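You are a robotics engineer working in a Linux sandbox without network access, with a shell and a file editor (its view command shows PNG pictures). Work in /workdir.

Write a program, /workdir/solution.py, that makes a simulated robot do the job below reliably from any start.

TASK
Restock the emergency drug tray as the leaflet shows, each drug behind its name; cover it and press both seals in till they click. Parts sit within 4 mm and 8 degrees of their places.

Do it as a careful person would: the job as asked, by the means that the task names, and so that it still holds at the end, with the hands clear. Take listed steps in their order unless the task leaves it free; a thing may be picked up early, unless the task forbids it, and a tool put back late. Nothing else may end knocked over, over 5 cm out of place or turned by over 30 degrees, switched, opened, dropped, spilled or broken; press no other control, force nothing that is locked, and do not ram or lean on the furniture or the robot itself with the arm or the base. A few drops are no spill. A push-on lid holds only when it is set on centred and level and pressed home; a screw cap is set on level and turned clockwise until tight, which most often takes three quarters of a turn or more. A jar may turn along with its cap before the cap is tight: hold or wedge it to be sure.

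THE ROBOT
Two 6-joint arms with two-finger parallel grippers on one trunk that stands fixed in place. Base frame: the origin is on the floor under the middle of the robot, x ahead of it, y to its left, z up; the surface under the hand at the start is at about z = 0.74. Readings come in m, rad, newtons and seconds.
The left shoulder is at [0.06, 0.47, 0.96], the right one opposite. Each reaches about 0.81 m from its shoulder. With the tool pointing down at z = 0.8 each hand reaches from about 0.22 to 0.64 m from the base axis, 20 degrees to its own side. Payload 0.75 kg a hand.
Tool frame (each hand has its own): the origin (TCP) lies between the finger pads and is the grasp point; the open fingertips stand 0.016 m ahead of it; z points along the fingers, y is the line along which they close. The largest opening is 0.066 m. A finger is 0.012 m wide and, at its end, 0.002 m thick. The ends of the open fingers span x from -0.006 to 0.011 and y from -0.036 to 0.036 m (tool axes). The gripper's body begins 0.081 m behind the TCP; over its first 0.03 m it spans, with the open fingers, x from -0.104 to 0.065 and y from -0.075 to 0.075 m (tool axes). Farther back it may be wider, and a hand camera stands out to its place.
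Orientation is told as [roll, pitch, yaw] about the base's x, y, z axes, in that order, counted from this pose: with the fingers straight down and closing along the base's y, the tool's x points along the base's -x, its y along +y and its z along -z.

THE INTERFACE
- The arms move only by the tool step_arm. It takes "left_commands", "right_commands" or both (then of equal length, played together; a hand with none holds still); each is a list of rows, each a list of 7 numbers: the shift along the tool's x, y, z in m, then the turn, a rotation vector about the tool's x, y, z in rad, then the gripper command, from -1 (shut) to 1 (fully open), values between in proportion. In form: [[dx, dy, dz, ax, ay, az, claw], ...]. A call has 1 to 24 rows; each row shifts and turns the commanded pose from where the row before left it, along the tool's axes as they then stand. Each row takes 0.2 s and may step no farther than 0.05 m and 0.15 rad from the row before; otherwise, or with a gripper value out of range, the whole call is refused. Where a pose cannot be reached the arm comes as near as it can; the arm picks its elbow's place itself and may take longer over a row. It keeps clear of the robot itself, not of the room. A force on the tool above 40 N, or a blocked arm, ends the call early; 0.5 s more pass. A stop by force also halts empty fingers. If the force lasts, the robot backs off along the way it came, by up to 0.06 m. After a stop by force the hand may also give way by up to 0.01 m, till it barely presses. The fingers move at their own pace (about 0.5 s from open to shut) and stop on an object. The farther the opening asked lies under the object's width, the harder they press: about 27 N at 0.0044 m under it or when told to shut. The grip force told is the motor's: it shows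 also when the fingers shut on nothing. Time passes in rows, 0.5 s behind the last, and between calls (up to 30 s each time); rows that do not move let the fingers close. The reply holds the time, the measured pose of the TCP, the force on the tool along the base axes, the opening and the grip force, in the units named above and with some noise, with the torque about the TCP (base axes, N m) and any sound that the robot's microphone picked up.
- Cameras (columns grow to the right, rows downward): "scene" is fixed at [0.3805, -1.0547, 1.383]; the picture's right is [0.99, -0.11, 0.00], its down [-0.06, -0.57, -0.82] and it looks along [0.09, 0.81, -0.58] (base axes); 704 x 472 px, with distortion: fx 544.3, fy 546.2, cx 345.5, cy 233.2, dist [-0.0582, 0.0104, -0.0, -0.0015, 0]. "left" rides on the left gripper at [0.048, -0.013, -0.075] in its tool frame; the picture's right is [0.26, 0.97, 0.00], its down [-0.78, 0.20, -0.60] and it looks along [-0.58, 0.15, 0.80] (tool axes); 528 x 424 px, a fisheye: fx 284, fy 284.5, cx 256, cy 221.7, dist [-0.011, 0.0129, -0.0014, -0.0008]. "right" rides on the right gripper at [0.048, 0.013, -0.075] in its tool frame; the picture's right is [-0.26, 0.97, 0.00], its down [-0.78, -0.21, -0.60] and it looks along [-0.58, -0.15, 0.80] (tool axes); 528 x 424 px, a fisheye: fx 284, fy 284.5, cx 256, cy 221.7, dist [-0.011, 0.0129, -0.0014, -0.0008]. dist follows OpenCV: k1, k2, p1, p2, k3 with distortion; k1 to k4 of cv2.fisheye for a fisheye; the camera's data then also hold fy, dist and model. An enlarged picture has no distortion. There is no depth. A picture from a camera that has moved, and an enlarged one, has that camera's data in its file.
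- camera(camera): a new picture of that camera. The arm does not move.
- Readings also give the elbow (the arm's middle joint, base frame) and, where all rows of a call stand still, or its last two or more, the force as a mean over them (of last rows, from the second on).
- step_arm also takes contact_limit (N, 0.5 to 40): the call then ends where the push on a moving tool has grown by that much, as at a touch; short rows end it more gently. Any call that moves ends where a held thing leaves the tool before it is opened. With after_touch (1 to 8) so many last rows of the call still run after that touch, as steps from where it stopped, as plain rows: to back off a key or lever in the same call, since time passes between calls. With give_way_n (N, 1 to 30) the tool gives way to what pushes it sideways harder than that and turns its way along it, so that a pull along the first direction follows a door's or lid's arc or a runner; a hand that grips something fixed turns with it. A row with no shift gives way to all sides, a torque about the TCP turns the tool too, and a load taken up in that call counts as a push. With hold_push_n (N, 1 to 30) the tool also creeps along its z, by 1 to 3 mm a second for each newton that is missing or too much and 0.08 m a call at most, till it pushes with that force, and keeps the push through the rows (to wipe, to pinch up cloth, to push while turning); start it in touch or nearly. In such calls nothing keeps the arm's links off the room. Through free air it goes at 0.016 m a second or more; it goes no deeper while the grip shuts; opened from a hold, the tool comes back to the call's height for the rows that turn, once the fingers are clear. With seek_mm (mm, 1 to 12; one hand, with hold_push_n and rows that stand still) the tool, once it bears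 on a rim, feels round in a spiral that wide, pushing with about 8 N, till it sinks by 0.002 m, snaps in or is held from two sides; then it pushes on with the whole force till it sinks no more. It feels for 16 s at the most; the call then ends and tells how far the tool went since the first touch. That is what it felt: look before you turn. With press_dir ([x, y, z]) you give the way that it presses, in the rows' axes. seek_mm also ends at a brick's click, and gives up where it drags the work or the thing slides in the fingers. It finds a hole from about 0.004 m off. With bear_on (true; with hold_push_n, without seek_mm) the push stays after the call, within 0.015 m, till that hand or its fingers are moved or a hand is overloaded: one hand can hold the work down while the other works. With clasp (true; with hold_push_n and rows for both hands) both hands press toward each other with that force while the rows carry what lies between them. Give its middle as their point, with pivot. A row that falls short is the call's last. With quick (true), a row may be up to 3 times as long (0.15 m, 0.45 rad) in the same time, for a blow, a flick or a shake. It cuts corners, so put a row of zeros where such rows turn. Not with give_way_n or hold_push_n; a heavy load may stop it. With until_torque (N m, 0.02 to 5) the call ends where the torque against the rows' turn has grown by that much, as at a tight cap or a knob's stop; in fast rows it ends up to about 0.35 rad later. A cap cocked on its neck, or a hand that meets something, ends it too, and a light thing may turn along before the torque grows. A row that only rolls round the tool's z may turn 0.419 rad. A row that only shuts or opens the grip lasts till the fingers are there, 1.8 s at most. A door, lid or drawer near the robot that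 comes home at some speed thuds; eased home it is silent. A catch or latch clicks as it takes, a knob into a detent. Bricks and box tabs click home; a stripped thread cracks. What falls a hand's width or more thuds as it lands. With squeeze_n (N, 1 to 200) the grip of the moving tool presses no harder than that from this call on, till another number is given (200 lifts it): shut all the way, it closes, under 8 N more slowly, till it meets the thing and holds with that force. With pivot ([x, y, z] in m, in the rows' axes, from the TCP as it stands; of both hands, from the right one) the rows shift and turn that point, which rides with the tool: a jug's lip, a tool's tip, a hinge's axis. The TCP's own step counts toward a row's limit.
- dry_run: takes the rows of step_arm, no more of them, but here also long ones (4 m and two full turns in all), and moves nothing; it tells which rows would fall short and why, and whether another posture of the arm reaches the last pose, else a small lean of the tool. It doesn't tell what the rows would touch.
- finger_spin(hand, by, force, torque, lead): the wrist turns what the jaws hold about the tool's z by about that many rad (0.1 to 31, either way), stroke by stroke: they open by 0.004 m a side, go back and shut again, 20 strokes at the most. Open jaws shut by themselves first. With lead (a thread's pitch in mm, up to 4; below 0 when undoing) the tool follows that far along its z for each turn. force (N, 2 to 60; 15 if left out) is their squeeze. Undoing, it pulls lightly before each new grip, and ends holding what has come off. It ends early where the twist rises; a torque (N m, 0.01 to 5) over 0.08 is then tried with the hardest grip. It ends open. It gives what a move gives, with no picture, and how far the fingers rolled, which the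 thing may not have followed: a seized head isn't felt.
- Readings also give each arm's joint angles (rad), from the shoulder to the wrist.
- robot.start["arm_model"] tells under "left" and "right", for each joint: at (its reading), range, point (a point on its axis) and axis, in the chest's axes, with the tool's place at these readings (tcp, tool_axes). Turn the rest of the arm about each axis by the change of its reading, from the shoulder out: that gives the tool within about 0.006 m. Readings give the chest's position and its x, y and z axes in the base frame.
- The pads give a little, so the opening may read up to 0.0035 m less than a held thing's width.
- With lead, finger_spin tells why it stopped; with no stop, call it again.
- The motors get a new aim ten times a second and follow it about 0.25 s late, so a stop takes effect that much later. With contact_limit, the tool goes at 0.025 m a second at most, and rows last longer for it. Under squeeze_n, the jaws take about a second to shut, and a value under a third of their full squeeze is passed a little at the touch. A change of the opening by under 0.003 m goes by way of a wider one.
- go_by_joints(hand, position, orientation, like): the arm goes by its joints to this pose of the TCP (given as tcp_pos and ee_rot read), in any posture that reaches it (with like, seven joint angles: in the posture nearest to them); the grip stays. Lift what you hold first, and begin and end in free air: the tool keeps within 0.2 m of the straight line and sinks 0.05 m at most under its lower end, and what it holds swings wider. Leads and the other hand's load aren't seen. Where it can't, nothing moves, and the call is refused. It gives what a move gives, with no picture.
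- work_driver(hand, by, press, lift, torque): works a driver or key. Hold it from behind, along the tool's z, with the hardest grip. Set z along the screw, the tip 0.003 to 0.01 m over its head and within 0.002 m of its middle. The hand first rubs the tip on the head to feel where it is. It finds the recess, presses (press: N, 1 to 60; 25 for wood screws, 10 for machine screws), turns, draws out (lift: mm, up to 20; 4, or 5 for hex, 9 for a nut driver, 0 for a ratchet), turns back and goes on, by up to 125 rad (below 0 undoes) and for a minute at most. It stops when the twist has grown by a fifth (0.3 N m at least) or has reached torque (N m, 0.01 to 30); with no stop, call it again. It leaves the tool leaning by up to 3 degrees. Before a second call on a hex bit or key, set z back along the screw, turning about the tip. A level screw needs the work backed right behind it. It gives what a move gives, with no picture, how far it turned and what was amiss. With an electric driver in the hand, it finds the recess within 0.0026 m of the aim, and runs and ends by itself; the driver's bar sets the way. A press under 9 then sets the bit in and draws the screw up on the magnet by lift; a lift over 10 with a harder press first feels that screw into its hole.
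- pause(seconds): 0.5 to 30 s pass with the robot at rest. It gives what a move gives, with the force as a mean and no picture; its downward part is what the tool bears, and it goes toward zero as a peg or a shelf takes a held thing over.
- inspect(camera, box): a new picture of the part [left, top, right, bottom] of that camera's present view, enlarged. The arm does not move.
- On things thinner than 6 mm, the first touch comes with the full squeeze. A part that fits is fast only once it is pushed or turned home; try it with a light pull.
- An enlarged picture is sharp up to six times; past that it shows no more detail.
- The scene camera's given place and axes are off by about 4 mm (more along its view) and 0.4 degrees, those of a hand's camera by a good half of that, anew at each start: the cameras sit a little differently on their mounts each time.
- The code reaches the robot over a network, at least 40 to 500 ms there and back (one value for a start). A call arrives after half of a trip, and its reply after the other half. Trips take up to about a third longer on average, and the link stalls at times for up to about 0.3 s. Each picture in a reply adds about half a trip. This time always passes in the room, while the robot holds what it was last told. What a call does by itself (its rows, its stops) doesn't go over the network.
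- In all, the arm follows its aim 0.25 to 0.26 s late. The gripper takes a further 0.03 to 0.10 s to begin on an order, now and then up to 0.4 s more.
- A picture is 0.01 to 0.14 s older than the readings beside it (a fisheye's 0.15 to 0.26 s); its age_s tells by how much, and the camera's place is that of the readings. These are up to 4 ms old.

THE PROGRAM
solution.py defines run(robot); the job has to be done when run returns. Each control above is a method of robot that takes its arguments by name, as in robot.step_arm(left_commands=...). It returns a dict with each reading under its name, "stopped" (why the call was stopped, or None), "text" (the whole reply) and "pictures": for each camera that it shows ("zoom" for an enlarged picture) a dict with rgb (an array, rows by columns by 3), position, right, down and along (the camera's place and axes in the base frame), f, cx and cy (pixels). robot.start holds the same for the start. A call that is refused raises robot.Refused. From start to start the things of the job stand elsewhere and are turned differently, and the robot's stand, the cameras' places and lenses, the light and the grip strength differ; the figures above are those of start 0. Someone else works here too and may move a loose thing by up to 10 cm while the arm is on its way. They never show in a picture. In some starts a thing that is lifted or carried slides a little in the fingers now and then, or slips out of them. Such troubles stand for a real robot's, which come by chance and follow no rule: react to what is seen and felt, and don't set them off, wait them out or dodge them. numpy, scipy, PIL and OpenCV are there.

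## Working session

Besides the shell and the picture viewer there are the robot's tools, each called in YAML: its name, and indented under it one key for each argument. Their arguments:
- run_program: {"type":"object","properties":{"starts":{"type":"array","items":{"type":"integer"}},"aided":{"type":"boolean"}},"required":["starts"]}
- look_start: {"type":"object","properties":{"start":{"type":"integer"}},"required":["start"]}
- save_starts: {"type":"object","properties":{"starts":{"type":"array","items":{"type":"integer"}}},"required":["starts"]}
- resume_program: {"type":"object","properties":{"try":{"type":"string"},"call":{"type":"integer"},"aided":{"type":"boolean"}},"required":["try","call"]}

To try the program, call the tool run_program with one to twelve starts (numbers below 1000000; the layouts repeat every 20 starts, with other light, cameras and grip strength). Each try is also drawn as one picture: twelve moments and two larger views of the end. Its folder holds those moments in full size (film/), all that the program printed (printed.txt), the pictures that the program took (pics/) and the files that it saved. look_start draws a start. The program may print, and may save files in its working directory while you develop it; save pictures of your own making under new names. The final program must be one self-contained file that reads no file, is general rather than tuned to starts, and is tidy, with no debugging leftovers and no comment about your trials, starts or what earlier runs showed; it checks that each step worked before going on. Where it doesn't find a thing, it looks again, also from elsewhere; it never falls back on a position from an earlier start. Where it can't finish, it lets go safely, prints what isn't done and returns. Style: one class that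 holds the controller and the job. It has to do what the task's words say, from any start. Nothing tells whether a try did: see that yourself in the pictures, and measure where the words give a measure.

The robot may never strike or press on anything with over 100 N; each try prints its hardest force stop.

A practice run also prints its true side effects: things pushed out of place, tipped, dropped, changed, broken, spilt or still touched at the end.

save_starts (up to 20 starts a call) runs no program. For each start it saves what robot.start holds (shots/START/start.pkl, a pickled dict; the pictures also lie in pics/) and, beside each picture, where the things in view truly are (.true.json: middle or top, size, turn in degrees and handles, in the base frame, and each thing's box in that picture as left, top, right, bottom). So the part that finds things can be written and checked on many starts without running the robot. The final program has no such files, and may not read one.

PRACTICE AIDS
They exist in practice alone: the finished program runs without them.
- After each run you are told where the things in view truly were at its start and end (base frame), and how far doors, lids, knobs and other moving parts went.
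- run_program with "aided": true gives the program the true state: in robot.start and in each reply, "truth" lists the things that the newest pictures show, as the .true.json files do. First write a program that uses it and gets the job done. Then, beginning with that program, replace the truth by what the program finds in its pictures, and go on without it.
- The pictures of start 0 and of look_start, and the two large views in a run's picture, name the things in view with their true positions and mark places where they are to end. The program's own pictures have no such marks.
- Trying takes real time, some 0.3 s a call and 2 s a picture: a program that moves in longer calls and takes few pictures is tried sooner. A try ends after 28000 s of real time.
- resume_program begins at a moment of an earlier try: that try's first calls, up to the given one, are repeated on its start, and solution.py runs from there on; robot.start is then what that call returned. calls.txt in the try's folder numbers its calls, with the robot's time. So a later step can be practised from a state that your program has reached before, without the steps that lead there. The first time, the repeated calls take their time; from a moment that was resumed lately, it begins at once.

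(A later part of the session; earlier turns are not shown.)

```bash
cd /workdir && cat src/10_geom.py src/20_vision.py
```

```text
from types import SimpleNamespace as Record

import cv2
import numpy as np
from scipy.optimize import least_squares
from scipy.spatial.transform import Rotation

MM = 1e-3
DEG = np.pi / 180
UP = np.array([0.0, 0.0, 1.0])
DOWNWARD = np.diag([-1.0, 1.0, -1.0])


# ---------------------------------------------------------------- frames

def frame(rotation=None, at=(0, 0, 0)):
    pose = np.eye(4)
    pose[:3, 3] = at
    if rotation is not None:
        pose[:3, :3] = rotation
    return pose


def shift(x=0.0, y=0.0, z=0.0):
    return frame(at=(x, y, z))


def inv(pose):
    return frame(pose[:3, :3].T, -pose[:3, :3].T @ pose[:3, 3])


def carry(pose, points):
    return np.asarray(points) @ pose[:3, :3].T + pose[:3, 3]


def twist(x):
    return frame(cv2.Rodrigues(np.asarray(x[3:], float))[0], x[:3])


def untwist(pose):
    return np.r_[pose[:3, 3], Rotation.from_matrix(pose[:3, :3]).as_rotvec()]


def yawed(angle, at=(0, 0, 0)):
    return twist([*at, 0, 0, angle])


def yaw_of(pose):
    return np.arctan2(pose[1, 0], pose[0, 0])


def lean_of(pose):
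    return np.arccos(np.clip(pose[2, 2], -1, 1))


def wrap(angle, period=2 * np.pi):
    return (angle + period / 2) % period - period / 2


def unit(vectors):
    return vectors / (np.linalg.norm(vectors, axis=-1, keepdims=True) + 1e-12)


def aimed(heading, tilt, at=(0, 0, 0)):
    """Tool pose whose fingers close level and point down, leaning toward the heading."""
    return yawed(heading, at) @ twist([0, 0, 0, 0, -tilt, 0]) @ frame(DOWNWARD)


# ---------------------------------------------------------------- arm model

JOINTS = [0, 1, 3, 4, 5, 6]
WRIST = np.array([0, 0, -200]) * MM
UPPER_ARM, FOREARM, CRANK = 305.8 * MM, 300 * MM, 11.2 * DEG


def make_chain(model, chest):
    axes = unit(np.array(model["axis"], float)[JOINTS])
    tool = Rotation.from_matrix(np.array(model["tool_axes"]).T).as_matrix()
    return Record(at=np.array(model["at"])[JOINTS], limits=np.array(model["range"])[JOINTS],
                  points=np.array(model["point"])[JOINTS] + chest, axes=axes,
                  tool=frame(tool, np.array(model["tcp"]) + chest))


def forward(chain, angles, jacobian=False):
    pose, axes, points = np.eye(4), [], []
    for axis, point, angle in zip(chain.axes, chain.points, angles - chain.at):
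        axes.append(pose[:3, :3] @ axis)
        points.append(carry(pose, point))
        turn = cv2.Rodrigues(axis * angle)[0]
        pose = pose @ frame(turn, point - turn @ point)
    pose = pose @ chain.tool
    if jacobian:
        return pose, np.vstack([np.cross(axes, pose[:3, 3] - np.array(points)).T, np.array(axes).T])
    return pose


def posture(chain, tool):
    """The joint angles, with the elbow up and the wrist bent down, that bring the tool to this pose."""
    arm = carry(tool, WRIST) - chain.points[1]
    reach, bearing = np.linalg.norm(arm), np.arctan2(arm[1], arm[0])
    slope = np.arccos(arm[2] / reach)
    upper, fore = (np.arccos(np.clip((a * a + reach * reach - b * b) / (2 * a * reach), -1, 1))
                   for a, b in ((UPPER_ARM, FOREARM), (FOREARM, UPPER_ARM)))
    wrist = (yawed(bearing) @ twist([0, 0, 0, 0, slope + fore, 0]))[:3, :3].T @ tool[:3, :3]
    sign = np.sign(chain.axes[0][2])
    return np.array([sign * bearing, slope - upper - CRANK, upper + fore + CRANK, sign * np.arctan2(wrist[1, 2], wrist[0, 2]),
                     np.arccos(np.clip(wrist[2, 2], -1, 1)), sign * np.arctan2(wrist[2, 1], -wrist[2, 0])])


def inverse(chain, goal, angles):
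    """Joint angles near the given ones that reach the goal, and how far they miss it."""
    angles = np.array(angles, float)
    for _ in range(60):
        pose, jacobian = forward(chain, angles, True)
        error = np.r_[goal[:3, 3] - pose[:3, 3], cv2.Rodrigues(goal[:3, :3] @ pose[:3, :3].T)[0].ravel()]
        if np.abs(error).max() < 2e-5:
            break
        step = np.linalg.solve(jacobian.T @ jacobian + 1e-6 * np.eye(6), jacobian.T @ error)
        angles = np.clip(angles + step * min(1, 0.3 / np.abs(step).max()), *chain.limits.T)
    return angles, np.abs(error).max()


# ---------------------------------------------------------------- pictures

# Middle hue (degrees), half width of the hue band and least saturation of each colour.
HUES = dict(adrenaline=(2, 14, 0.25), amiodarone=(31, 15, 0.18), glucose=(56, 14, 0.16),
            atropine=(135, 18, 0.18), calcium=(184, 14, 0.20), lidocaine=(217, 14, 0.43),
            naloxone=(269, 17, 0.20), magnesium=(322, 32, 0.07), seal=(112, 21, 0.25))
PRINT_HUES = dict(HUES, lidocaine=(216, 14, 0.28))
DARK, LIGHT, BLACK, GREY = (-1, 0, 0), (-2, 0, 0), (-3, 0, 0), (-4, 0, 0)


def white_balance(rgb):
    """Channel gains that turn the picture's many grey surfaces neutral."""
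    pixels = np.asarray(rgb, np.float32).reshape(-1, 3)[::7]
    pixels = pixels[(pixels.min(1) > 70) & (pixels.max(1) < 248)]
    gain = np.ones(3, np.float32)
    for limit in (0.35, 0.15, 0.08):
        seen = pixels * gain
        grey = seen[np.ptp(seen, axis=1) < limit * seen.max(1)]
        if len(grey) > 200:
            tint = np.median(grey / grey.mean(1, keepdims=True), axis=0)
            gain = gain / tint
    return gain


def make_view(picture, gain, pose):
    rgb = np.asarray(picture["rgb"])
    image = cv2.GaussianBlur(rgb.astype(np.float32), (0, 0), 0.7) * gain
    return Record(rgb=rgb, image=image, pose=pose, model=picture.get("model"), dist=picture.get("dist"),
                  focal=np.array([picture["f"], picture.get("fy", picture["f"])]),
                  centre=np.array([picture["cx"], picture["cy"]]), size=np.array(rgb.shape[1::-1]))


def fisheye_gain(angle, k):
    return 1 + k[0] * angle ** 2 + k[1] * angle ** 4 + k[2] * angle ** 6 + k[3] * angle ** 8


def project(view, points):
    seen = carry(inv(view.pose), points)
    if view.model == "fisheye":
        radius = np.linalg.norm(seen[..., :2], axis=-1, keepdims=True) + 1e-12
        angle = np.minimum(np.arctan2(radius, seen[..., 2:]), 1.5)
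        flat = seen[..., :2] / radius * angle * fisheye_gain(angle, view.dist)
    else:
        flat = seen[..., :2] / np.maximum(seen[..., 2:], MM)
        if view.model == "radial":
            square = np.minimum((flat ** 2).sum(-1, keepdims=True), 2)
            flat = flat * (1 + view.dist[0] * square + view.dist[1] * square ** 2)
    return flat * view.focal + view.centre


def sight_line(view, pixel):
    flat = (np.asarray(pixel) - view.centre) / view.focal
    if view.model == "fisheye":
        radius = np.linalg.norm(flat) + 1e-12
        flat = flat / radius * np.tan(min(radius / fisheye_gain(radius, view.dist), 1.5))
    return view.pose[:3, :3] @ unit(np.r_[flat, 1])


def in_picture(view, pixels, margin=4):
    return ((pixels > margin) & (pixels < view.size - 1 - margin)).all(-1)


def sample(image, pixels):
    grid = np.asarray(pixels, np.float32)
    values = cv2.remap(image, grid.reshape(len(grid), -1, 2), None, cv2.INTER_LINEAR)
    return values.reshape(grid.shape[:-1] + image.shape[2:])


def to_hsv(colours):
    flat = np.ascontiguousarray(colours, np.float32).reshape(1, -1, 3)
    return cv2.cvtColor(flat, cv2.COLOR_RGB2HSV).reshape(colours.shape)


def ramp(value, low, high):
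    return np.clip((value - low) / (high - low), 0, 1)


def likeness(hsv, tone):
    """How much each colour looks like the tone, from 0 to 1."""
    hue, width, saturation = tone
    off = np.abs(wrap(hsv[..., 0] - hue, 360))
    return (ramp(off, 1.3 * width + 1e-3, 0.7 * width) * ramp(hsv[..., 1] - saturation, -0.04, 0.04)
            * ramp(hsv[..., 2], 35, 55))


def top_view(view, middle, height, span, step):
    """The picture laid onto a level plane: its colours and the place of each of them."""
    ticks = np.arange(-span, span + step / 2, step)
    places = np.stack([*np.meshgrid(middle[0] + ticks, middle[1] + ticks), np.full((len(ticks),) * 2, height)], -1)
    pixels = project(view, places)
    return sample(view.image, pixels) * in_picture(view, pixels, 1)[..., None], places


# ---------------------------------------------------------------- outlines
# An outline is an array with a row for each edge point: place, direction along the edge,
# direction out of the shape, and the tone that the shape has.

def edge(points, along, outward, tone):
    return np.hstack([np.broadcast_to(np.asarray(part, float), (len(points), 3))
                      for part in (points, along, outward, tone)])


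def arc(middle, radius, tone, first=0.0, last=2 * np.pi, step=2 * MM):
    count = max(10, int((last - first) * radius / step))
    angles = first + (last - first) * (np.arange(count) + 0.5) / count
    outward = np.c_[np.cos(angles), np.sin(angles), np.zeros(count)]
    return edge(np.asarray(middle) + radius * outward, np.cross(UP, outward), outward, tone)


def line(start, end, outward, tone, step=2 * MM):
    start, end = np.asarray(start, float), np.asarray(end, float)
    count = max(3, int(np.linalg.norm(end - start) / step))
    return edge(start + (end - start) * ((np.arange(count) + 0.5) / count)[:, None], unit(end - start), outward, tone)


def rectangle(middle, length, width, tone, step=2 * MM, corner=0.5 * MM):
    half, sides = np.array([length / 2, width / 2, 0]), []
    for outward in np.array([[1, 0, 0], [0, 1, 0], [-1, 0, 0], [0, -1, 0]]):
        along = np.cross(UP, outward) * (half - corner)
        sides.append(line(middle + outward * half - along, middle + outward * half + along, outward, tone, step))
    return np.vstack(sides)


def placed(pose, outline):
    turn = pose[:3, :3].T
    return np.hstack([carry(pose, outline[:, :3]), outline[:, 3:6] @ turn, outline[:, 6:9] @ turn, outline[:, 9:]])


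def facing(eye, radius):
    """The bearing of an eye from an upright cylinder, and half the angle of the side that it sees."""
    return np.arctan2(eye[1], eye[0]), np.arccos(min(radius / max(np.hypot(eye[0], eye[1]), 1e-6), 1))


def cylinder(eye, radius, low, high, tone, bevels=(0, 0)):
    """The silhouette of an upright cylinder, whose lower and upper rims may be bevelled."""
    toward, half = facing(eye, radius)
    pieces = []
    for height, way, bevel in ((low, -1, bevels[0]), (high, 1, bevels[1])):
        shows_end = way * (eye[2] - height) > 0
        if shows_end or half > 0.2:
            first, last = (half, 2 * np.pi - half) if shows_end else (-half, half)
            rim = arc([0, 0, height], radius, tone, toward + first, toward + last, 1.5 * MM)
            shows_bevel = ((rim[:, 6:9] + way * UP) * (eye - rim[:, :3])).sum(1, keepdims=True) > 0
            rim[:, :3] -= bevel * np.where(shows_bevel == shows_end, way * UP, rim[:, 6:9])
            rim[:, 8] = way
            pieces.append(rim)
    for angle in (toward - half, toward + half) if half > 0.4 else ():
        outward = np.array([np.cos(angle), np.sin(angle), 0])
        ends = radius * outward + np.outer([low + bevels[0], high - bevels[1]], UP)
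        pieces.append(line(*ends, outward, tone, 1.5 * MM))
    return np.vstack(pieces)


def band(eye, radius, low, high, tone):
    """The two edges of a stripe round an upright cylinder, as far as they show clearly."""
    toward, half = facing(eye, radius)
    if np.hypot(eye[0], eye[1]) - radius < 0.35 * abs(eye[2] - low):
        return np.zeros((0, 12))
    pieces = [arc([0, 0, height], radius, tone, toward - 0.75 * half, toward + 0.75 * half, MM) for height in (low, high)]
    pieces[0][:, 6:9], pieces[1][:, 6:9] = -UP, UP
    return np.vstack(pieces)


def block(eye, low, high, tone):
    """The silhouette of a box between two corners."""
    corners, pieces = np.array([low, high], float), []
    for axis in range(3):
        a, b = (axis + 1) % 3, (axis + 2) % 3
        for i, j in ((0, 0), (0, 1), (1, 0), (1, 1)):
            ends = corners + np.outer([1, -1], np.eye(3)[axis]) * MM
            ends[:, a], ends[:, b] = corners[i, a], corners[j, b]
            first, second = np.eye(3)[a] * (2 * i - 1), np.eye(3)[b] * (2 * j - 1)
            if ((eye - ends[0]) @ first > 0) != ((eye - ends[0]) @ second > 0):
                pieces.append(line(*ends, unit(first + second), tone))
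    return np.vstack(pieces)


def find_edges(view, outline, reach):
    """For each outline point, the matching edge within reach pixels across it."""
    pixels = project(view, outline[:, :3])
    along = unit(project(view, outline[:, :3] + 0.1 * MM * outline[:, 3:6]) - pixels)
    normal = along[:, ::-1] * [1, -1]
    normal *= np.sign(((project(view, outline[:, :3] + 0.1 * MM * outline[:, 6:9]) - pixels) * normal).sum(1))[:, None]
    offsets = np.arange(-reach - 3.0, reach + 4.0)
    across = pixels[:, None] + offsets[:, None] * normal[:, None]
    profile = sum(sample(view.image, across + k * along[:, None]) for k in (-1, 0, 1)) / 3
    inner, outer = (profile[:, :-6] + profile[:, 1:-5]) / 2, (profile[:, 6:] + profile[:, 5:-1]) / 2
    a, b = to_hsv(inner), to_hsv(outer)
    tone = outline[:, 9:].T[:, :, None]
    ratio = (inner.sum(2) + 10) / (outer.sum(2) + 10)
    match = np.select(
        [tone[0] == DARK[0], tone[0] == LIGHT[0], tone[0] == BLACK[0], tone[0] == GREY[0]],
        [ramp(ratio, 0.92, 0.75), ramp(ratio, 1.04, 1.2) * ramp(a[..., 1], 0.3, 0.15),
         ramp(ratio, 0.8, 0.55) * ramp(a[..., 2], 95, 70) * ramp(b[..., 2], 65, 85), ramp(a[..., 1], 0.3, 0.15)],
        ramp(likeness(a, tone) - likeness(b, tone), 0.1, 0.6))
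    slope = np.linalg.norm(profile[:, 2:] - profile[:, :-2], axis=2)[:, 1:-1]
    before, here, after = slope[:, :-2], slope[:, 1:-1], slope[:, 2:]
    score = (here >= before) * (here > after) * match * ramp(here, 4, 25) * (1 - 0.6 * (offsets[3:-3] / reach) ** 2)
    rows, best = np.arange(len(pixels)), score.argmax(1)
    before, here, after = before[rows, best], here[rows, best], after[rows, best]
    offset = offsets[3 + best] + np.clip(0.5 * (before - after) / np.minimum(before - 2 * here + after, -1e-6), -1, 1)
    middle = reach + 3
    near = profile[:, middle - 3:middle + 4]
    in_glare, behind_finger = near.min(axis=(1, 2)) > 228, (near.max(axis=(1, 2)) < 62) & (outline[:, 9] != BLACK[0])
    visible = in_picture(view, pixels) & ~in_glare & ~behind_finger
    return pixels + offset[:, None] * normal, normal, visible & (score[rows, best] > 0.15), visible


def fit(view, outline_of, start, spread, reaches=(8, 4, 3), about=None, screens=()):
    """Move a shape from its start pose until its outline lies on the edges in the picture.

    outline_of gives the outline for an eye in the shape's frame. spread tells how far each of the six
    freedoms may be off (mm and degrees), along and around the axes of the frame about, which is the start
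    pose if left out. screens are solids that may hide a part of the outline.
    """
    about = start if about is None else about
    spread, moved, eye = np.asarray(spread) * np.repeat([MM, DEG], 3), np.zeros(6), view.pose[:3, 3]

    def pose_of(x):
        return about @ twist(x * spread) @ inv(about) @ start

    for reach in reaches:
        pose = pose_of(moved)
        outline = outline_of(carry(inv(pose), eye))
        points = carry(pose, outline[:, :3])
        target, normal, good, visible = find_edges(view, placed(pose, outline), reach)
        if screens:
            rays = points[:, None] + unit(eye - points)[:, None] * np.arange(4, 200, 4)[:, None] * MM
            visible &= gaps(rays, screens).min(1) > 0.5 * MM
        good &= visible
        if good.sum() < 8:
            return Record(pose=start, count=0, share=0.0, doubt=spread, strain=0.0)

        def misses(x):
            return ((project(view, carry(pose_of(x), outline[good, :3])) - target[good]) * normal[good]).sum(1)

        miss = misses(moved)
        jacobian = np.array([(misses(moved + 1e-3 * step) - miss) / 1e-3 for step in np.eye(6)]).T
        for width in np.geomspace(0.7 * reach, max(0.7, 0.2 * reach), 5):
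            weight = min(1, 60 / len(miss)) / 0.4 ** 2 / (1 + (miss / width) ** 2) ** 2
            information = jacobian.T @ (weight[:, None] * jacobian) + np.eye(6)
            moved = moved - np.linalg.solve(information, jacobian.T @ (weight * miss) + moved)
            miss = misses(moved)
    count = int((np.abs(miss) < 1.2).sum())
    return Record(pose=pose_of(moved), count=count, share=count / visible.sum(), strain=np.abs(moved).max(),
                  doubt=np.sqrt(np.diag(np.linalg.inv(information))) * spread)


def find_pattern(view, patches, height, middle, span, count=3):
    """Likely level poses of a flat pattern of coloured patches (tone, x, y, length, width)."""
    step = 4 * MM
    colours, places = top_view(view, middle, height, span, step)
    hsv = to_hsv(colours)
    maps = {tone: cv2.GaussianBlur(likeness(hsv, tone).astype(np.float32), (0, 0), 1.2) for tone, *_ in patches}
    size, found = len(places), []
    for angle in np.arange(0, 360, 4) * DEG:
        turn, total = yawed(angle)[:2, :2], np.zeros((size, size), np.float32)
        for tone, x, y, length, _ in patches:
            part = np.zeros_like(total)
            spots = np.linspace(-0.4, 0.4, 5) * length
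            for spot in spots:
                dx, dy = turn @ [x + spot, y] / step
                part += cv2.warpAffine(maps[tone], np.array([[1, 0, -dx], [0, 1, -dy]]), (size, size))
            total += np.sqrt(part / len(spots))
        row, column = np.unravel_index(total.argmax(), total.shape)
        found.append((total[row, column], angle, places[row, column]))
    poses = []
    for _, angle, place in sorted(found, key=lambda entry: -entry[0]):
        if len(poses) < count and all(abs(wrap(angle - yaw_of(pose))) > 7 * DEG for pose in poses):
            poses.append(yawed(angle, place))
    return poses


# ---------------------------------------------------------------- the tray
# Its frame lies in the middle of the foam's top, x along the names and y toward the back row.

TABLE = 0.740
FOAM = TABLE + 34 * MM
NAMES = dict(glucose=(-66, 26, 116), calcium=(34, 34, 48), magnesium=(98, 34, 48),
             naloxone=(-84, -26, 76), amiodarone=(0, -26, 76), lidocaine=(84, -26, 76),
             adrenaline=(-63, -78, 118), atropine=(63, -78, 118))
NAME_PATCHES = [(PRINT_HUES[name], x * MM, y * MM, length * MM, 12 * MM) for name, (x, y, length) in NAMES.items()]
NAME_OUTLINE = np.vstack([rectangle(np.array([x, y, 0.2 * MM]), length, width, tone, 3 * MM)
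                          for tone, x, y, length, width in NAME_PATCHES])
POCKETS = [("glucose", -98, 57), ("glucose", -34, 57), ("calcium", 34, 57), ("magnesium", 98, 57),
           ("naloxone", -105, -4), ("naloxone", -63, -4), ("amiodarone", -21, -4), ("amiodarone", 21, -4),
           ("lidocaine", 63, -4), ("lidocaine", 105, -4),
           ("adrenaline", -105, -56), ("adrenaline", -63, -56), ("adrenaline", -21, -56),
           ("atropine", 21, -56), ("atropine", 63, -56), ("atropine", 105, -56)]
POCKET_DEPTH = 20 * MM
LUG = 152 * MM


def pocket_outline(name, x, y):
    middle = np.array([x, y, 0]) * MM
    if name in ("calcium", "magnesium"):
        return rectangle(middle, 40 * MM, 28 * MM, DARK, 3 * MM)
    return arc(middle, (21.9 if name == "glucose" else 12.8) * MM, DARK, step=3 * MM)


def lug_outline(eye, end):
    """The far side of the hole in one of the tray's lugs, which shows through the cover's lug too."""
    middle = np.array([end * LUG, 0, 0])
    toward = facing(eye - middle, 0)[0]
    return arc(middle, 3.6 * MM, DARK, toward + 2, toward + 2 * np.pi - 2, MM)
```

```bash
cd /workdir && cat src/30_parts.py; cat w/dev.py w/full.py mk.sh w/lib.py w/tr.py
```

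```text
# ---------------------------------------------------------------- the cover
# Its frame lies in the middle of its top, x along the handle.

RED, PALE_RED, BOARD_BLUE = HUES["adrenaline"], (2, 20, 0.2), (208, 22, 0.2)
BOARD = TABLE + 6 * MM
COVER_HEIGHT = 83 * MM
COVER_LUG = -55 * MM
COVER_SEAT = shift(z=59 * MM)
SEAL_SEAT = COVER_SEAT[2, 3] + COVER_LUG
COVER_FLATS = np.vstack(
    [rectangle(np.array([0, y, 0]) * MM, 120 * MM, 24 * MM, LIGHT, 3 * MM) for y in (-60, 60)]
    + [line([end * 165.5 * MM, -14 * MM, COVER_LUG], [end * 165.5 * MM, 14 * MM, COVER_LUG], [end, 0, 0], PALE_RED)
       for end in (-1, 1)]
    + [line([end * 140 * MM, side * 16 * MM, COVER_LUG], [end * 164 * MM, side * 16 * MM, COVER_LUG], [0, side, 0], PALE_RED)
       for end in (-1, 1) for side in (-1, 1)])


def cover_outline(eye):
    return np.vstack([COVER_FLATS, block(eye, np.array([-40, -7, 0]) * MM, np.array([40, 7, 26]) * MM, RED)])


def spot_cover(view, middle):
    """Poses at which the picture may show the cover, going by red patches of its handle's size."""
    step, top = 2 * MM, BOARD + COVER_HEIGHT
    colours, places = top_view(view, middle, top + 20 * MM, 0.22, step)
    mask = (likeness(to_hsv(colours), RED) > 0.5).astype(np.uint8)
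    for contour in cv2.findContours(mask, cv2.RETR_EXTERNAL, cv2.CHAIN_APPROX_SIMPLE)[0]:
        centre, (length, width), angle = cv2.minAreaRect(contour)
        if 60 * MM < max(length, width) * step < 110 * MM and 8 * MM < min(length, width) * step < 45 * MM:
            yield yawed((angle + 90 * (width > length)) * DEG, [*(places[0, 0, :2] + np.array(centre) * step), top])


# ---------------------------------------------------------------- the parts
# A drug's frame lies in the middle of its foot, z up and y away from its name. A seal's lies under its head.

def make_shape(length, width, height, grip, is_round=True, stripe=None, foot=0.0, stand=BOARD):
    return Record(length=length * MM, width=width * MM, height=height * MM, grip=grip * MM, is_round=is_round,
                  stripe=stripe and np.array(stripe) * MM, foot=foot * MM, stand=stand)


VIAL = make_shape(24, 24, 52, 32, stripe=(24.4, 33.3))
CARTON = make_shape(37.6, 25.4, 66, 46, is_round=False, stripe=(38.5, 66))
SHAPES = dict(adrenaline=VIAL, amiodarone=VIAL, atropine=VIAL, lidocaine=VIAL, naloxone=VIAL,
              calcium=CARTON, magnesium=CARTON, glucose=make_shape(42, 42, 73.3, 42, stripe=(35.5, 48.5)),
              seal=make_shape(15.7, 15.7, 22, 14, foot=-20, stand=BOARD + 24 * MM))
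CAP_RADIUS, CAP_HEIGHT = 10.77 * MM, 2.35 * MM
PIN_RADIUS = 2.85 * MM
ANY_GREEN = (105, 42, 0.25)


def outline_for(name, bare=False):
    """A function that gives the part's outline for an eye in its frame. A bare part shows its foot too."""
    shape, tone = SHAPES[name], HUES[name]
    half = np.array([shape.length, shape.width, 0]) / 2

    def seal(eye):
        head = cylinder(eye, half[0], 0, shape.height, ANY_GREEN, (0, 2 * MM))
        if not bare:
            return head
        pin = cylinder(eye, PIN_RADIUS, shape.foot, 0, ANY_GREEN, (1.3 * MM, 0))
        toward = facing(eye, 0)[0]
        before_pin = (head[:, 2] < 0.1 * MM) & (np.abs(head[:, :2] @ [-np.sin(toward), np.cos(toward)]) < PIN_RADIUS + 0.5 * MM)
        at_head = pin[:, :3] + (eye - pin[:, :3]) * (pin[:, 2:3] / np.minimum(pin[:, 2:3] - eye[2], -MM))
        return np.vstack([head[~before_pin], pin[np.hypot(at_head[:, 0], at_head[:, 1]) > half[0] + 0.7 * MM]])

    def vial(eye):
        cap = cylinder(eye, CAP_RADIUS, shape.height - CAP_HEIGHT, shape.height, tone)
        return np.vstack([cap, band(eye, half[0], *shape.stripe, PRINT_HUES[name])])

    def carton(eye):
        outline = block(eye, -half + shape.stripe[0] * UP, half + shape.height * UP, tone)
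        on_side = (outline[:, 2] < shape.stripe[0] + 0.1 * MM) & (np.abs(outline[:, 4]) > 0.5)
        if not bare:
            return outline[~on_side]
        x, y = half[0], half[1] * np.sign(eye[1])
        foot = line([MM - x, y, 0], [x - MM, y, 0], [0, np.sign(y), -1], LIGHT, 1.5 * MM)
        sides = [line([side * x, y, MM], [side * x, y, 36 * MM], [side, 0, 0], GREY, 1.5 * MM) for side in (-1, 1)]
        return np.vstack([outline[~on_side], foot, *sides])

    return seal if name == "seal" else vial if shape.is_round else carton


def standing_poses(name):
    shape = SHAPES[name]
    headings = [-90] if shape.is_round else range(-180, 0, 12)
    return [yawed(heading * DEG, (shape.stand - 2 * MM) * UP) for heading in headings]


def spot(view, name, stances):
    """Poses at which the picture may show this part, given the ways in which it may rest."""
    like = likeness(to_hsv(view.image), HUES[name]).astype(np.float32)
    _, _, stats, middles = cv2.connectedComponentsWithStats((like > 0.5).astype(np.uint8))
    ticks = np.arange(-18, 19, 2) * MM
    steps = np.array([[x, y, 0] for x in ticks for y in ticks])
    eye, outline_of, found = view.pose[:3, 3], outline_for(name), []
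    for area, middle in zip(stats[1:, cv2.CC_STAT_AREA], middles[1:]):
        way, best = sight_line(view, middle), (0.3, None)
        for stance in stances if way[2] < -0.3 else ():
            mark = carry(stance, (SHAPES[name].height - 6 * MM) * UP)
            distance = (mark[2] - eye[2]) / way[2]
            if not 40 < area * (distance / view.focal[0] / MM) ** 2 < 4000:
                break
            pose = frame(at=eye + distance * way - mark) @ stance
            outline = placed(pose, outline_of(carry(inv(pose), eye)))[::2]
            inside, outside = (sample(like, project(view, steps[:, None] + outline[:, :3] + gap * outline[:, 6:9]))
                               for gap in (-1.5 * MM, 1.5 * MM))
            scores = (inside * (1 - outside)).mean(1)
            if scores.max() > best[0]:
                best = scores.max(), frame(at=steps[scores.argmax()]) @ pose
        if best[1] is not None:
            found.append(best)
    return [pose for _, pose in sorted(found, key=lambda entry: -entry[0])]


# ---------------------------------------------------------------- the gripper

TIP = 16.2 * MM
PAD = np.array([3.5, 0, 13]) * MM


def finger_edges(opening, side, back):
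    """A finger's far inner and near outer edges, this far behind its tip."""
    return (np.array([-1.12 * MM - 0.347 * back, side * (opening / 2 + 0.1 * MM + 0.093 * back), TIP - back]),
            np.array([8.68 * MM + 0.207 * back, side * (opening / 2 + 2.28 * MM + 0.41 * back), TIP - back]))


def finger_outline(opening):
    pieces = []
    for side in (-1, 1):
        far, near = zip(*(finger_edges(opening, side, back * MM) for back in (0, 2, 40, 60)))
        pieces += [line(far[1], far[3], [-1, -side, 0], BLACK, 3 * MM), line(near[1], near[2], [1, side, 0], BLACK),
                   line(far[0] + [MM, 0, 0], far[0] + [9 * MM, 0, 0], [0, -side, 1], BLACK, MM)]
    return np.vstack(pieces)


def gripper_points(opening):
    """Points on the outside of the fingers, the camera and the gripper's body."""
    points = []
    for side in (-1, 1):
        for back in np.arange(0, 75, 5) * MM:
            far, near = finger_edges(opening, side, back)
            near[0] += 7 * MM * (back > 57 * MM)
            points += [[x, y, near[2]] for x in np.linspace(far[0], near[0], 4) for y in (far[1], near[1])]
    camera = [[x, y, -75 + 0.77 * (x - 48)] for x in (32, 48, 64) for y in range(-36, 37, 12)]
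    body = [[x, y, -81] for x in np.linspace(-104, 65, 10) for y in np.linspace(-75, 75, 9)]
    return np.vstack([points, np.array(camera + body) * MM])


# ---------------------------------------------------------------- solids

def solid(pose, length, width, low, high, is_round=False):
    radius = length / 2 * is_round
    return Record(back=inv(pose), half=np.array([length, width]) / 2 - radius, radius=radius, low=low, high=high)


def part_solids(part):
    shape = SHAPES[part.name]
    return [solid(part.pose, shape.length, shape.width, min(shape.foot, 0), shape.height, shape.is_round)]


def tray_solids(pose):
    return [solid(pose, 260 * MM, 180 * MM, -34 * MM, 0), solid(pose, 332 * MM, 32 * MM, -34 * MM, 0),
            solid(pose, 276 * MM, 196 * MM, -34 * MM, -24 * MM)]


def cover_solids(pose):
    return [solid(pose, 268 * MM, 188 * MM, -COVER_HEIGHT, 0), solid(pose, 80 * MM, 14 * MM, 0, 26 * MM),
            solid(pose, 332 * MM, 32 * MM, -COVER_HEIGHT, COVER_LUG)]


def cover_screens(pose):
    """The parts of the cover that cannot be seen through."""
    labels = [solid(pose @ shift(y=side * 60 * MM), 120 * MM, 24 * MM, -2 * MM, 2 * MM) for side in (-1, 1)]
    return labels + [solid(pose, 80 * MM, 14 * MM, 0, 26 * MM)]


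def gaps(points, solids):
    """The distance from each point to the nearest of the solids; below zero inside."""
    least = np.full(points.shape[:-1], np.inf)
    for body in solids:
        local = carry(body.back, points)
        x, y = np.abs(local[..., 0]) - body.half[0], np.abs(local[..., 1]) - body.half[1]
        beside = np.hypot(np.maximum(x, 0), np.maximum(y, 0)) + np.minimum(np.maximum(x, y), 0) - body.radius
        beyond = np.maximum(local[..., 2] - body.high, body.low - local[..., 2])
        outside = np.hypot(np.maximum(beside, 0), np.maximum(beyond, 0))
        least = np.minimum(least, outside + np.minimum(np.maximum(beside, beyond), 0))
    return least


import pickle, time, functools, traceback, sys
DEV0 = sys._getframe().f_lineno
np.set_printoptions(linewidth=220, suppress=True, precision=2)
_fit = fit
FITS = []
def fit(view, outline_of, start, spread, reaches=(8, 4, 3), about=None, screens=()):
    f = _fit(view, outline_of, start, spread, reaches, about, screens); FITS.append(f); return f
def mm(p): return (np.asarray(p)*1e3).round(1)
def tw(a, b): e = untwist(inv(a) @ b); return f"{mm(e[:3])} {(e[3:]/DEG).round(1)}"
class Dev(Restocker):
    n = 0; calls = 0; truth = None; log = []; T0 = time.time()
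    out = open('out.txt', 'w')
    def say(self, *a): print(f"[{self.calls:3d} t{self.state['t']:.0f} v{self.n}]", *a, flush=True, file=self.out)
    def view_of(self, hand, picture):
        v = super().view_of(hand, picture); self.n += 1; self.calls += picture is not hand.lens
        p = dict(picture); p['rgb'] = cv2.imencode('.png', np.asarray(p['rgb']))[1]
        pickle.dump(dict(picture=p, pose=v.pose, gain=hand.gain, side=hand.side, tool=v.tool, angles=v.angles, state={k: x for k, x in self.state.items() if k not in ('pictures', 'truth')}, model=hand.model, mount=hand.mount, hold=hand.hold if hand.load else None, load=hand.load and hand.load.name,
                         opening=self.state[hand.side + '_opening'], truth=Dev.truth, tray=self.tray, cover=self.cover, stocked=dict(self.stocked), loose=[(q.name, q.pose) for q in self.loose]), open(f'v{self.n:03d}.pkl', 'wb'))
        return v
    def take(self, reply):
        r = super().take(reply); self.calls += reply is not self.robot.start
        self.log.append(dict({k: v for k, v in reply.items() if k not in ('pictures', 'truth')}, call=self.calls,
            **{s: dict(q=h.angles.copy(), cmd=h.command.copy(), tool=self.tool(h), lag=h.lag.copy(), lead=h.lead.copy()) for s, h in self.hands.items()}))
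        self.log[-1]['snap'] = self.snap()
        extra = [l for l in reply.get('text', '').split('\n') if l and not l.startswith(('t:', 'left_', 'right_', 'chest', 'left joints allow', 'right joints allow'))]
        if reply.get('stopped') or extra: self.say('NOTE', reply.get('stopped'), extra)
        return r
    def snap(self):
        def hand(h):
            o = {k: v for k, v in vars(h).items() if k not in ('chain', 'lens', 'load')}
            o['load'] = h.load and {k: v for k, v in vars(h.load).items() if k != 'outline_of'}
            return o
        return pickle.dumps(dict({k: v for k, v in vars(self).items() if k not in ('robot', 'state', 'hands', 'left', 'right', 'relay')}, hands={s: hand(h) for s, h in self.hands.items()}))
    def report(self, trouble):
        print('Trouble:', trouble)
        self.say('TROUBLE', trouble, '|', ' '.join(f.name for f in traceback.extract_tb(trouble.__traceback__) if f.lineno < DEV0)); self.scene(f'tr{self.calls}', [.47, -.15, .76], 150)
        pickle.dump(self.log, open('log.pkl', 'wb'))
    def sits(self, view, name, pose, screens):
        r = super().sits(view, name, pose, screens); f = FITS[-1]; self.sit.append((f'{name[:2]}{f.count}/{f.share:.2f}/{np.linalg.norm(carry(f.pose, SHAPES[name].height*UP)-carry(pose, SHAPES[name].height*UP))*1e3:.1f}' + '!' * (not r)) if f.count else '-'); return r
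    def check_tray(self):
        self.sit = []; super().check_tray(); self.say('check', len(self.stocked), 'views', len(self.sit)//16); self.say('  sits', *self.sit)
    def check_seal(self, hand, end):
        try: r = super().check_seal(hand, end)
        finally: self.say('seal', end, hand.side, FITS[-1].count, round(FITS[-1].share, 2), mm(carry(inv(self.tray), FITS[-1].pose[:3, 3])))
        return r
    def swing(self, hand, goal):
        q = hand.angles; super().swing(hand, goal); self.say('swing', hand.side, q, hand.angles)
    def cover_sits(self):
        r = super().cover_sits(); self.say('cover sits', r, mm(carry(inv(self.tray), FITS[-1].pose[:3, 3]))); return r
    def done(self):
        pickle.dump(self.log, open('log.pkl', 'wb')); self.say('real', round(time.time()-self.T0), 'cpu', round(time.process_time()))
    def solve_models(self, sights):
        r = super().solve_models(sights); self.say('sight', sights[-1].hand.side, FITS[-1].count, round(FITS[-1].share, 2), 'res', round(r, 1)); return r
    def calibrate(self):
        super().calibrate()
        for h in self.hands.values(): self.say(h.side, h.model[:6]/DEG, mm(h.model[6:9]), h.model[9:12]/DEG, mm(h.model[12:15]), h.model[15:]/DEG, 'seat', tw(np.eye(4), h.given_mount @ inv(h.mount)))
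        self.say('tray', mm(self.tray[:3, 3]), round(yaw_of(self.tray)/DEG, 1))
    def survey(self):
        super().survey(); self.say('survey', ' '.join(f"{p.name[:4]}{(p.pose[:3,3]*1e3).round().astype(int).tolist()}" for p in self.loose))
    def home_in(self, hand, goal, point, *a):
        c = len(self.log)
        try: super().home_in(hand, goal, point, *a)
        finally: self.say('  home', *[mm(carry(l[hand.side]['tool'], point) - carry(goal, point)) for l in self.log[c:]])
    def glide(self, hand, goal, *a, **k):
        r = super().glide(hand, goal, *a, **k); p = carry(hand.hold, hand.load.foot*UP) if hand.load else PAD
        self.say('  glide', mm(carry(self.tool(hand), p) - carry(goal, p)), 'F', self.state[hand.side+'_contact_force']); return r
    def match_load(self, hand, view):
        h = hand.hold; n = len(FITS)
        try: super().match_load(hand, view)
        finally: f = max(FITS[n:], key=lambda f: f.count); self.say('  load', len(FITS)-n, f.count, round(f.share, 2), tw(h, hand.hold))
    def match_tray(self, view, start, spread, reaches):
        r = super().match_tray(view, start, spread, reaches); f = FITS[-1]
        if spread is not LOOSELY: self.say('  tray', f.count, round(f.share, 2), tw(start, f.pose))
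        return r
    def seize(self, hand, load, pose, width):
        t = self.tool(hand); super().seize(hand, load, pose, width)
        self.say('seize', hand.side, load.name, mm(pose[:3, 3]), 'tilt', round(np.arccos(-t[2, 2]), 2), 'head', round(heading_of(t), 2), 'gap', mm(self.gap(hand)), 'moved', mm((self.tool(hand)-t)[:3, 3]))
    def insert(self, hand, goal, *a):
        r = super().insert(hand, goal, *a); self.say('inserted', hand.load.name, 'head', round(heading_of(self.tool(hand)), 2)); return r
    def bear_down(self, hand, force):
        t = self.tool(hand); r = super().bear_down(hand, force); self.say('  bear', force, 'moved', mm((self.tool(hand)-t)[:3, 3]), 'at', mm(carry(inv(self.tray) @ self.tool(hand), [.006, 0, TIP])), 'F', self.state[hand.side+'_contact_force']); return r
    def match_cover(self, view, starts, spread):
        r = super().match_cover(view, starts, spread); f = FITS[-1]; self.say('  cover', f.count, round(f.share, 2), mm(f.pose[:3, 3]), (Rotation.from_matrix(f.pose[:3,:3]).as_euler('xyz')/DEG).round(1)); return r
    def scene(self, name, X, half):
        v = make_view(self.robot.start['pictures']['scene'], 1, self.given_pose(self.robot.start['pictures']['scene'])); p = project(v, np.array(X))
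        r = self.robot.inspect(camera='scene', box=[int(x) for x in (*(p-half), *(p+half))])['pictures']['zoom']; self.calls += 1; pickle.dump(r, open(name+'.pkl', 'wb'))
def begin(robot):
    real = robot
    class Spy:
        start = real.start
        def __getattr__(s, k):
            f = getattr(real, k)
            if k not in ('camera', 'inspect'): return f
            def g(**a):
                r = f(**a); Dev.truth = r.get('truth'); return r
            return g
    robot = Spy()
    if 'BLOB' not in globals():
        st = dict(robot.start); st.pop('truth', None); pickle.dump(st, open('start.pkl', 'wb'))
        return Dev(robot)
    import base64, zlib
    S = pickle.loads(zlib.decompress(base64.b64decode(BLOB))); now = robot.start
    class Rb:
        start = S['start']
        def __getattr__(s, k): return getattr(robot, k)
    pickle.dump(S['start'], open('start.pkl', 'wb'))
    d = Dev(Rb()); snap = pickle.loads(S['snap'])
    for s, h in snap.pop('hands').items():
        vars(d.hands[s]).update(h)
        if h['load']: d.hands[s].load = Record(**h['load'], outline_of=cover_outline if h['load']['name'] == 'cover' else outline_for(h['load']['name'], True))
    vars(d).update(snap); d.calls -= 1; d.take(dict(now)); return d
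def run(robot):
    d = begin(robot)
    try: d.run()
    except Exception: traceback.print_exc(file=d.out)
    finally: d.done()
cat src/[1-9]*.py w/dev.py w/${1:-exp}.py > solution.py && python3 -m py_compile solution.py
import sys,json,pickle,time,glob,os
sys.path.insert(0,'w')
exec(''.join(open(f).read() for f in sorted(glob.glob('src/[123]*.py'))))
from mont import mont
np.set_printoptions(linewidth=200,suppress=True,precision=2)
def lv(run,n):
    d=pickle.load(open(f'runs/{run}/v{n:03d}.pkl','rb'))
    if d['picture']['rgb'].ndim<3: d['picture']['rgb']=cv2.imdecode(d['picture']['rgb'],1)
    v=make_view(d['picture'],d['gain'],d['pose'])
    for k in d:
        if k not in ('picture','pose'): setattr(v,k+'_'*(k=='model'),d[k])
    v.picture=d['picture']
    return v
def bgr(v): return np.ascontiguousarray(v.rgb[...,::-1])
def dots(im,v,X,col=(0,255,0),r=10):
    for p in project(v,X):
        if abs(p).max()<2000: cv2.circle(im,(int(p[0]*16),int(p[1]*16)),r,col,-1,cv2.LINE_AA,4)
    return im
def show(v,outline_of,pose,im=None):
    im=bgr(v) if im is None else im
    o=placed(pose,outline_of(carry(inv(pose),v.pose[:3,3]))); t,n,g,vis=find_edges(v,o,3); r=((project(v,o[:,:3])-t)*n).sum(1); g&=abs(r)<1.2
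    dots(im,v,o[g,:3]); dots(im,v,o[~g&vis,:3],(255,0,255)); return im
def dimfit(views, make, p0, sig, reaches=(8,5,3,3), per_view=0.5e-3):
    """make(p, eye_world, k) -> world outline. Each view also gets a free small shift."""
    p0=np.array(p0,float); n=len(p0); x=np.zeros(n+3*len(views)); sig=np.r_[sig,[per_view]*(3*len(views))]
    def outl(x,k,counts=None):
        v=views[k]; o=make(p0+x[:n]*sig[:n], v.pose[:3,3], k).copy(); o[:,:3]+=x[n+3*k:n+3*k+3]*per_view; return o
    for reach in reaches:
        F=[]
        for k,v in enumerate(views):
            o=outl(x,k); t,nn,g,vis=find_edges(v,o,reach); F.append((t,nn,g,len(o)))
        def res(x):
            r=[]
            for k,v in enumerate(views):
                o=outl(x,k); t,nn,g,L=F[k]
                assert len(o)==L
                r.append((((project(v,o[:,:3])-t)*nn).sum(1))[g])
            return np.r_[np.concatenate(r)/0.5, x]
        s=least_squares(res,x,loss='cauchy',f_scale=max(1,reach/2)); x=s.x
    r=res(x)[:-len(x)]*0.5
    cov=np.linalg.inv(s.jac.T@s.jac)
    print('n',len(r),'in',(abs(r)<1).sum(),'rms',np.sqrt(np.mean(r[abs(r)<1.5]**2)).round(2))
    return p0+x[:n]*sig[:n], np.sqrt(np.diag(cov))[:n]*sig[:n], [outl(x,k) for k in range(len(views))]
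def showo(v,o,im=None):
    im=bgr(v) if im is None else im
    t,n,g,vis=find_edges(v,o,3); r=((project(v,o[:,:3])-t)*n).sum(1); g&=abs(r)<1.2
    dots(im,v,o[g,:3]); dots(im,v,o[~g&vis,:3],(255,0,255)); return im
def narc(m,r,tone,a,b,n=24,sign=1,up=None):
    an=a+(b-a)*(np.arange(n)+.5)/n; o=np.c_[np.cos(an),np.sin(an),np.zeros(n)]
    return edge(np.asarray(m)+r*o,np.cross(UP,o),sign*o if up is None else up,tone)
def nline(a,b,out,tone,n=10):
    a,b=np.array(a,float),np.array(b,float); return edge(a+(b-a)*((np.arange(n)+.5)/n)[:,None],unit(b-a),out,tone)
def ncyl(c,eye,r,lo,hi,tone,parts):
    e=eye-np.r_[c[:2],0]; tw=np.arctan2(e[1],e[0]); h=np.arccos(min(r/np.hypot(*e[:2]),1)); P=[]; c=np.r_[c[:2],0]
    if 'top' in parts: P.append(narc(c+hi*UP,r,tone,tw+h,tw+2*np.pi-h))
    if 'foot' in parts: P.append(narc(c+lo*UP,r,tone,tw-h*.9,tw+h*.9,up=-UP))
    if 'brim' in parts: P.append(narc(c+hi*UP,r,tone,tw-h*.9,tw+h*.9,up=UP))
    if 'sides' in parts:
        for a in (tw-h,tw+h):
            o=np.array([np.cos(a),np.sin(a),0]); P.append(nline(c+r*o+lo*UP,c+r*o+hi*UP,o,tone,6))
    return np.vstack(P)
def ray(v,px):
    f=(np.array(px,float)-v.centre)/v.focal
    if v.model=='fisheye':
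        r=np.linalg.norm(f); a=r
        for _ in range(10): a=r/fisheye_gain(a,v.dist)
        d=np.r_[f/r*np.sin(a),np.cos(a)]
    else: d=unit(np.r_[f,1])
    return v.pose[:3,:3]@d
def tri(*vp):
    A=np.zeros((3,3)); b=np.zeros(3)
    for v,p in vp:
        d=ray(v,p); M=np.eye(3)-np.outer(d,d); A+=M; b+=M@v.pose[:3,3]
    X=np.linalg.solve(A,b); return X,[np.linalg.norm(project(v,X)-p).round(1) for v,p in vp]
def onz(v,p,z):
    d=ray(v,p); return v.pose[:3,3]+d*(z-v.pose[2,3])/d[2]
def start_view(s,side):
    st=pickle.load(open(f'shots/{s}/start.pkl','rb')); pic=st['pictures'][side]
    T=frame(Rotation.from_euler('xyz',st[side+'_ee_rot']).as_matrix()@DOWNWARD,st[side+'_tcp_pos'])
    P=frame(Rotation.from_matrix(np.array([pic['right'],pic['down'],pic['along']]).T).as_matrix(),pic['position'])
    v=make_view(pic,white_balance(pic['rgb']),P); v.tool=T; v.opening=st[side+'_opening']; return v
# usage: tr.py RUN/NAME ... : trouble pictures or views side by side
exec(open('w/lib.py').read())
ims=[]
for a in sys.argv[1:]:
    run,n=a.split('/')
    if n.isdigit(): im=bgr(lv(run,int(n)))
    else: im=np.ascontiguousarray(pickle.load(open(f'runs/{run}/{n}.pkl','rb'))['rgb'][...,::-1]).astype(np.uint8)
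    ims.append(cv2.resize(im,(int(520*im.shape[1]/im.shape[0]),520),interpolation=cv2.INTER_AREA))
rows=[np.hstack(ims[k:k+3]) for k in range(0,len(ims),3)]; w=max(r.shape[1] for r in rows)
cv2.imwrite('w/a.png',np.vstack([np.pad(r,((0,0),(0,w-r.shape[1]),(0,0))) for r in rows]))
```

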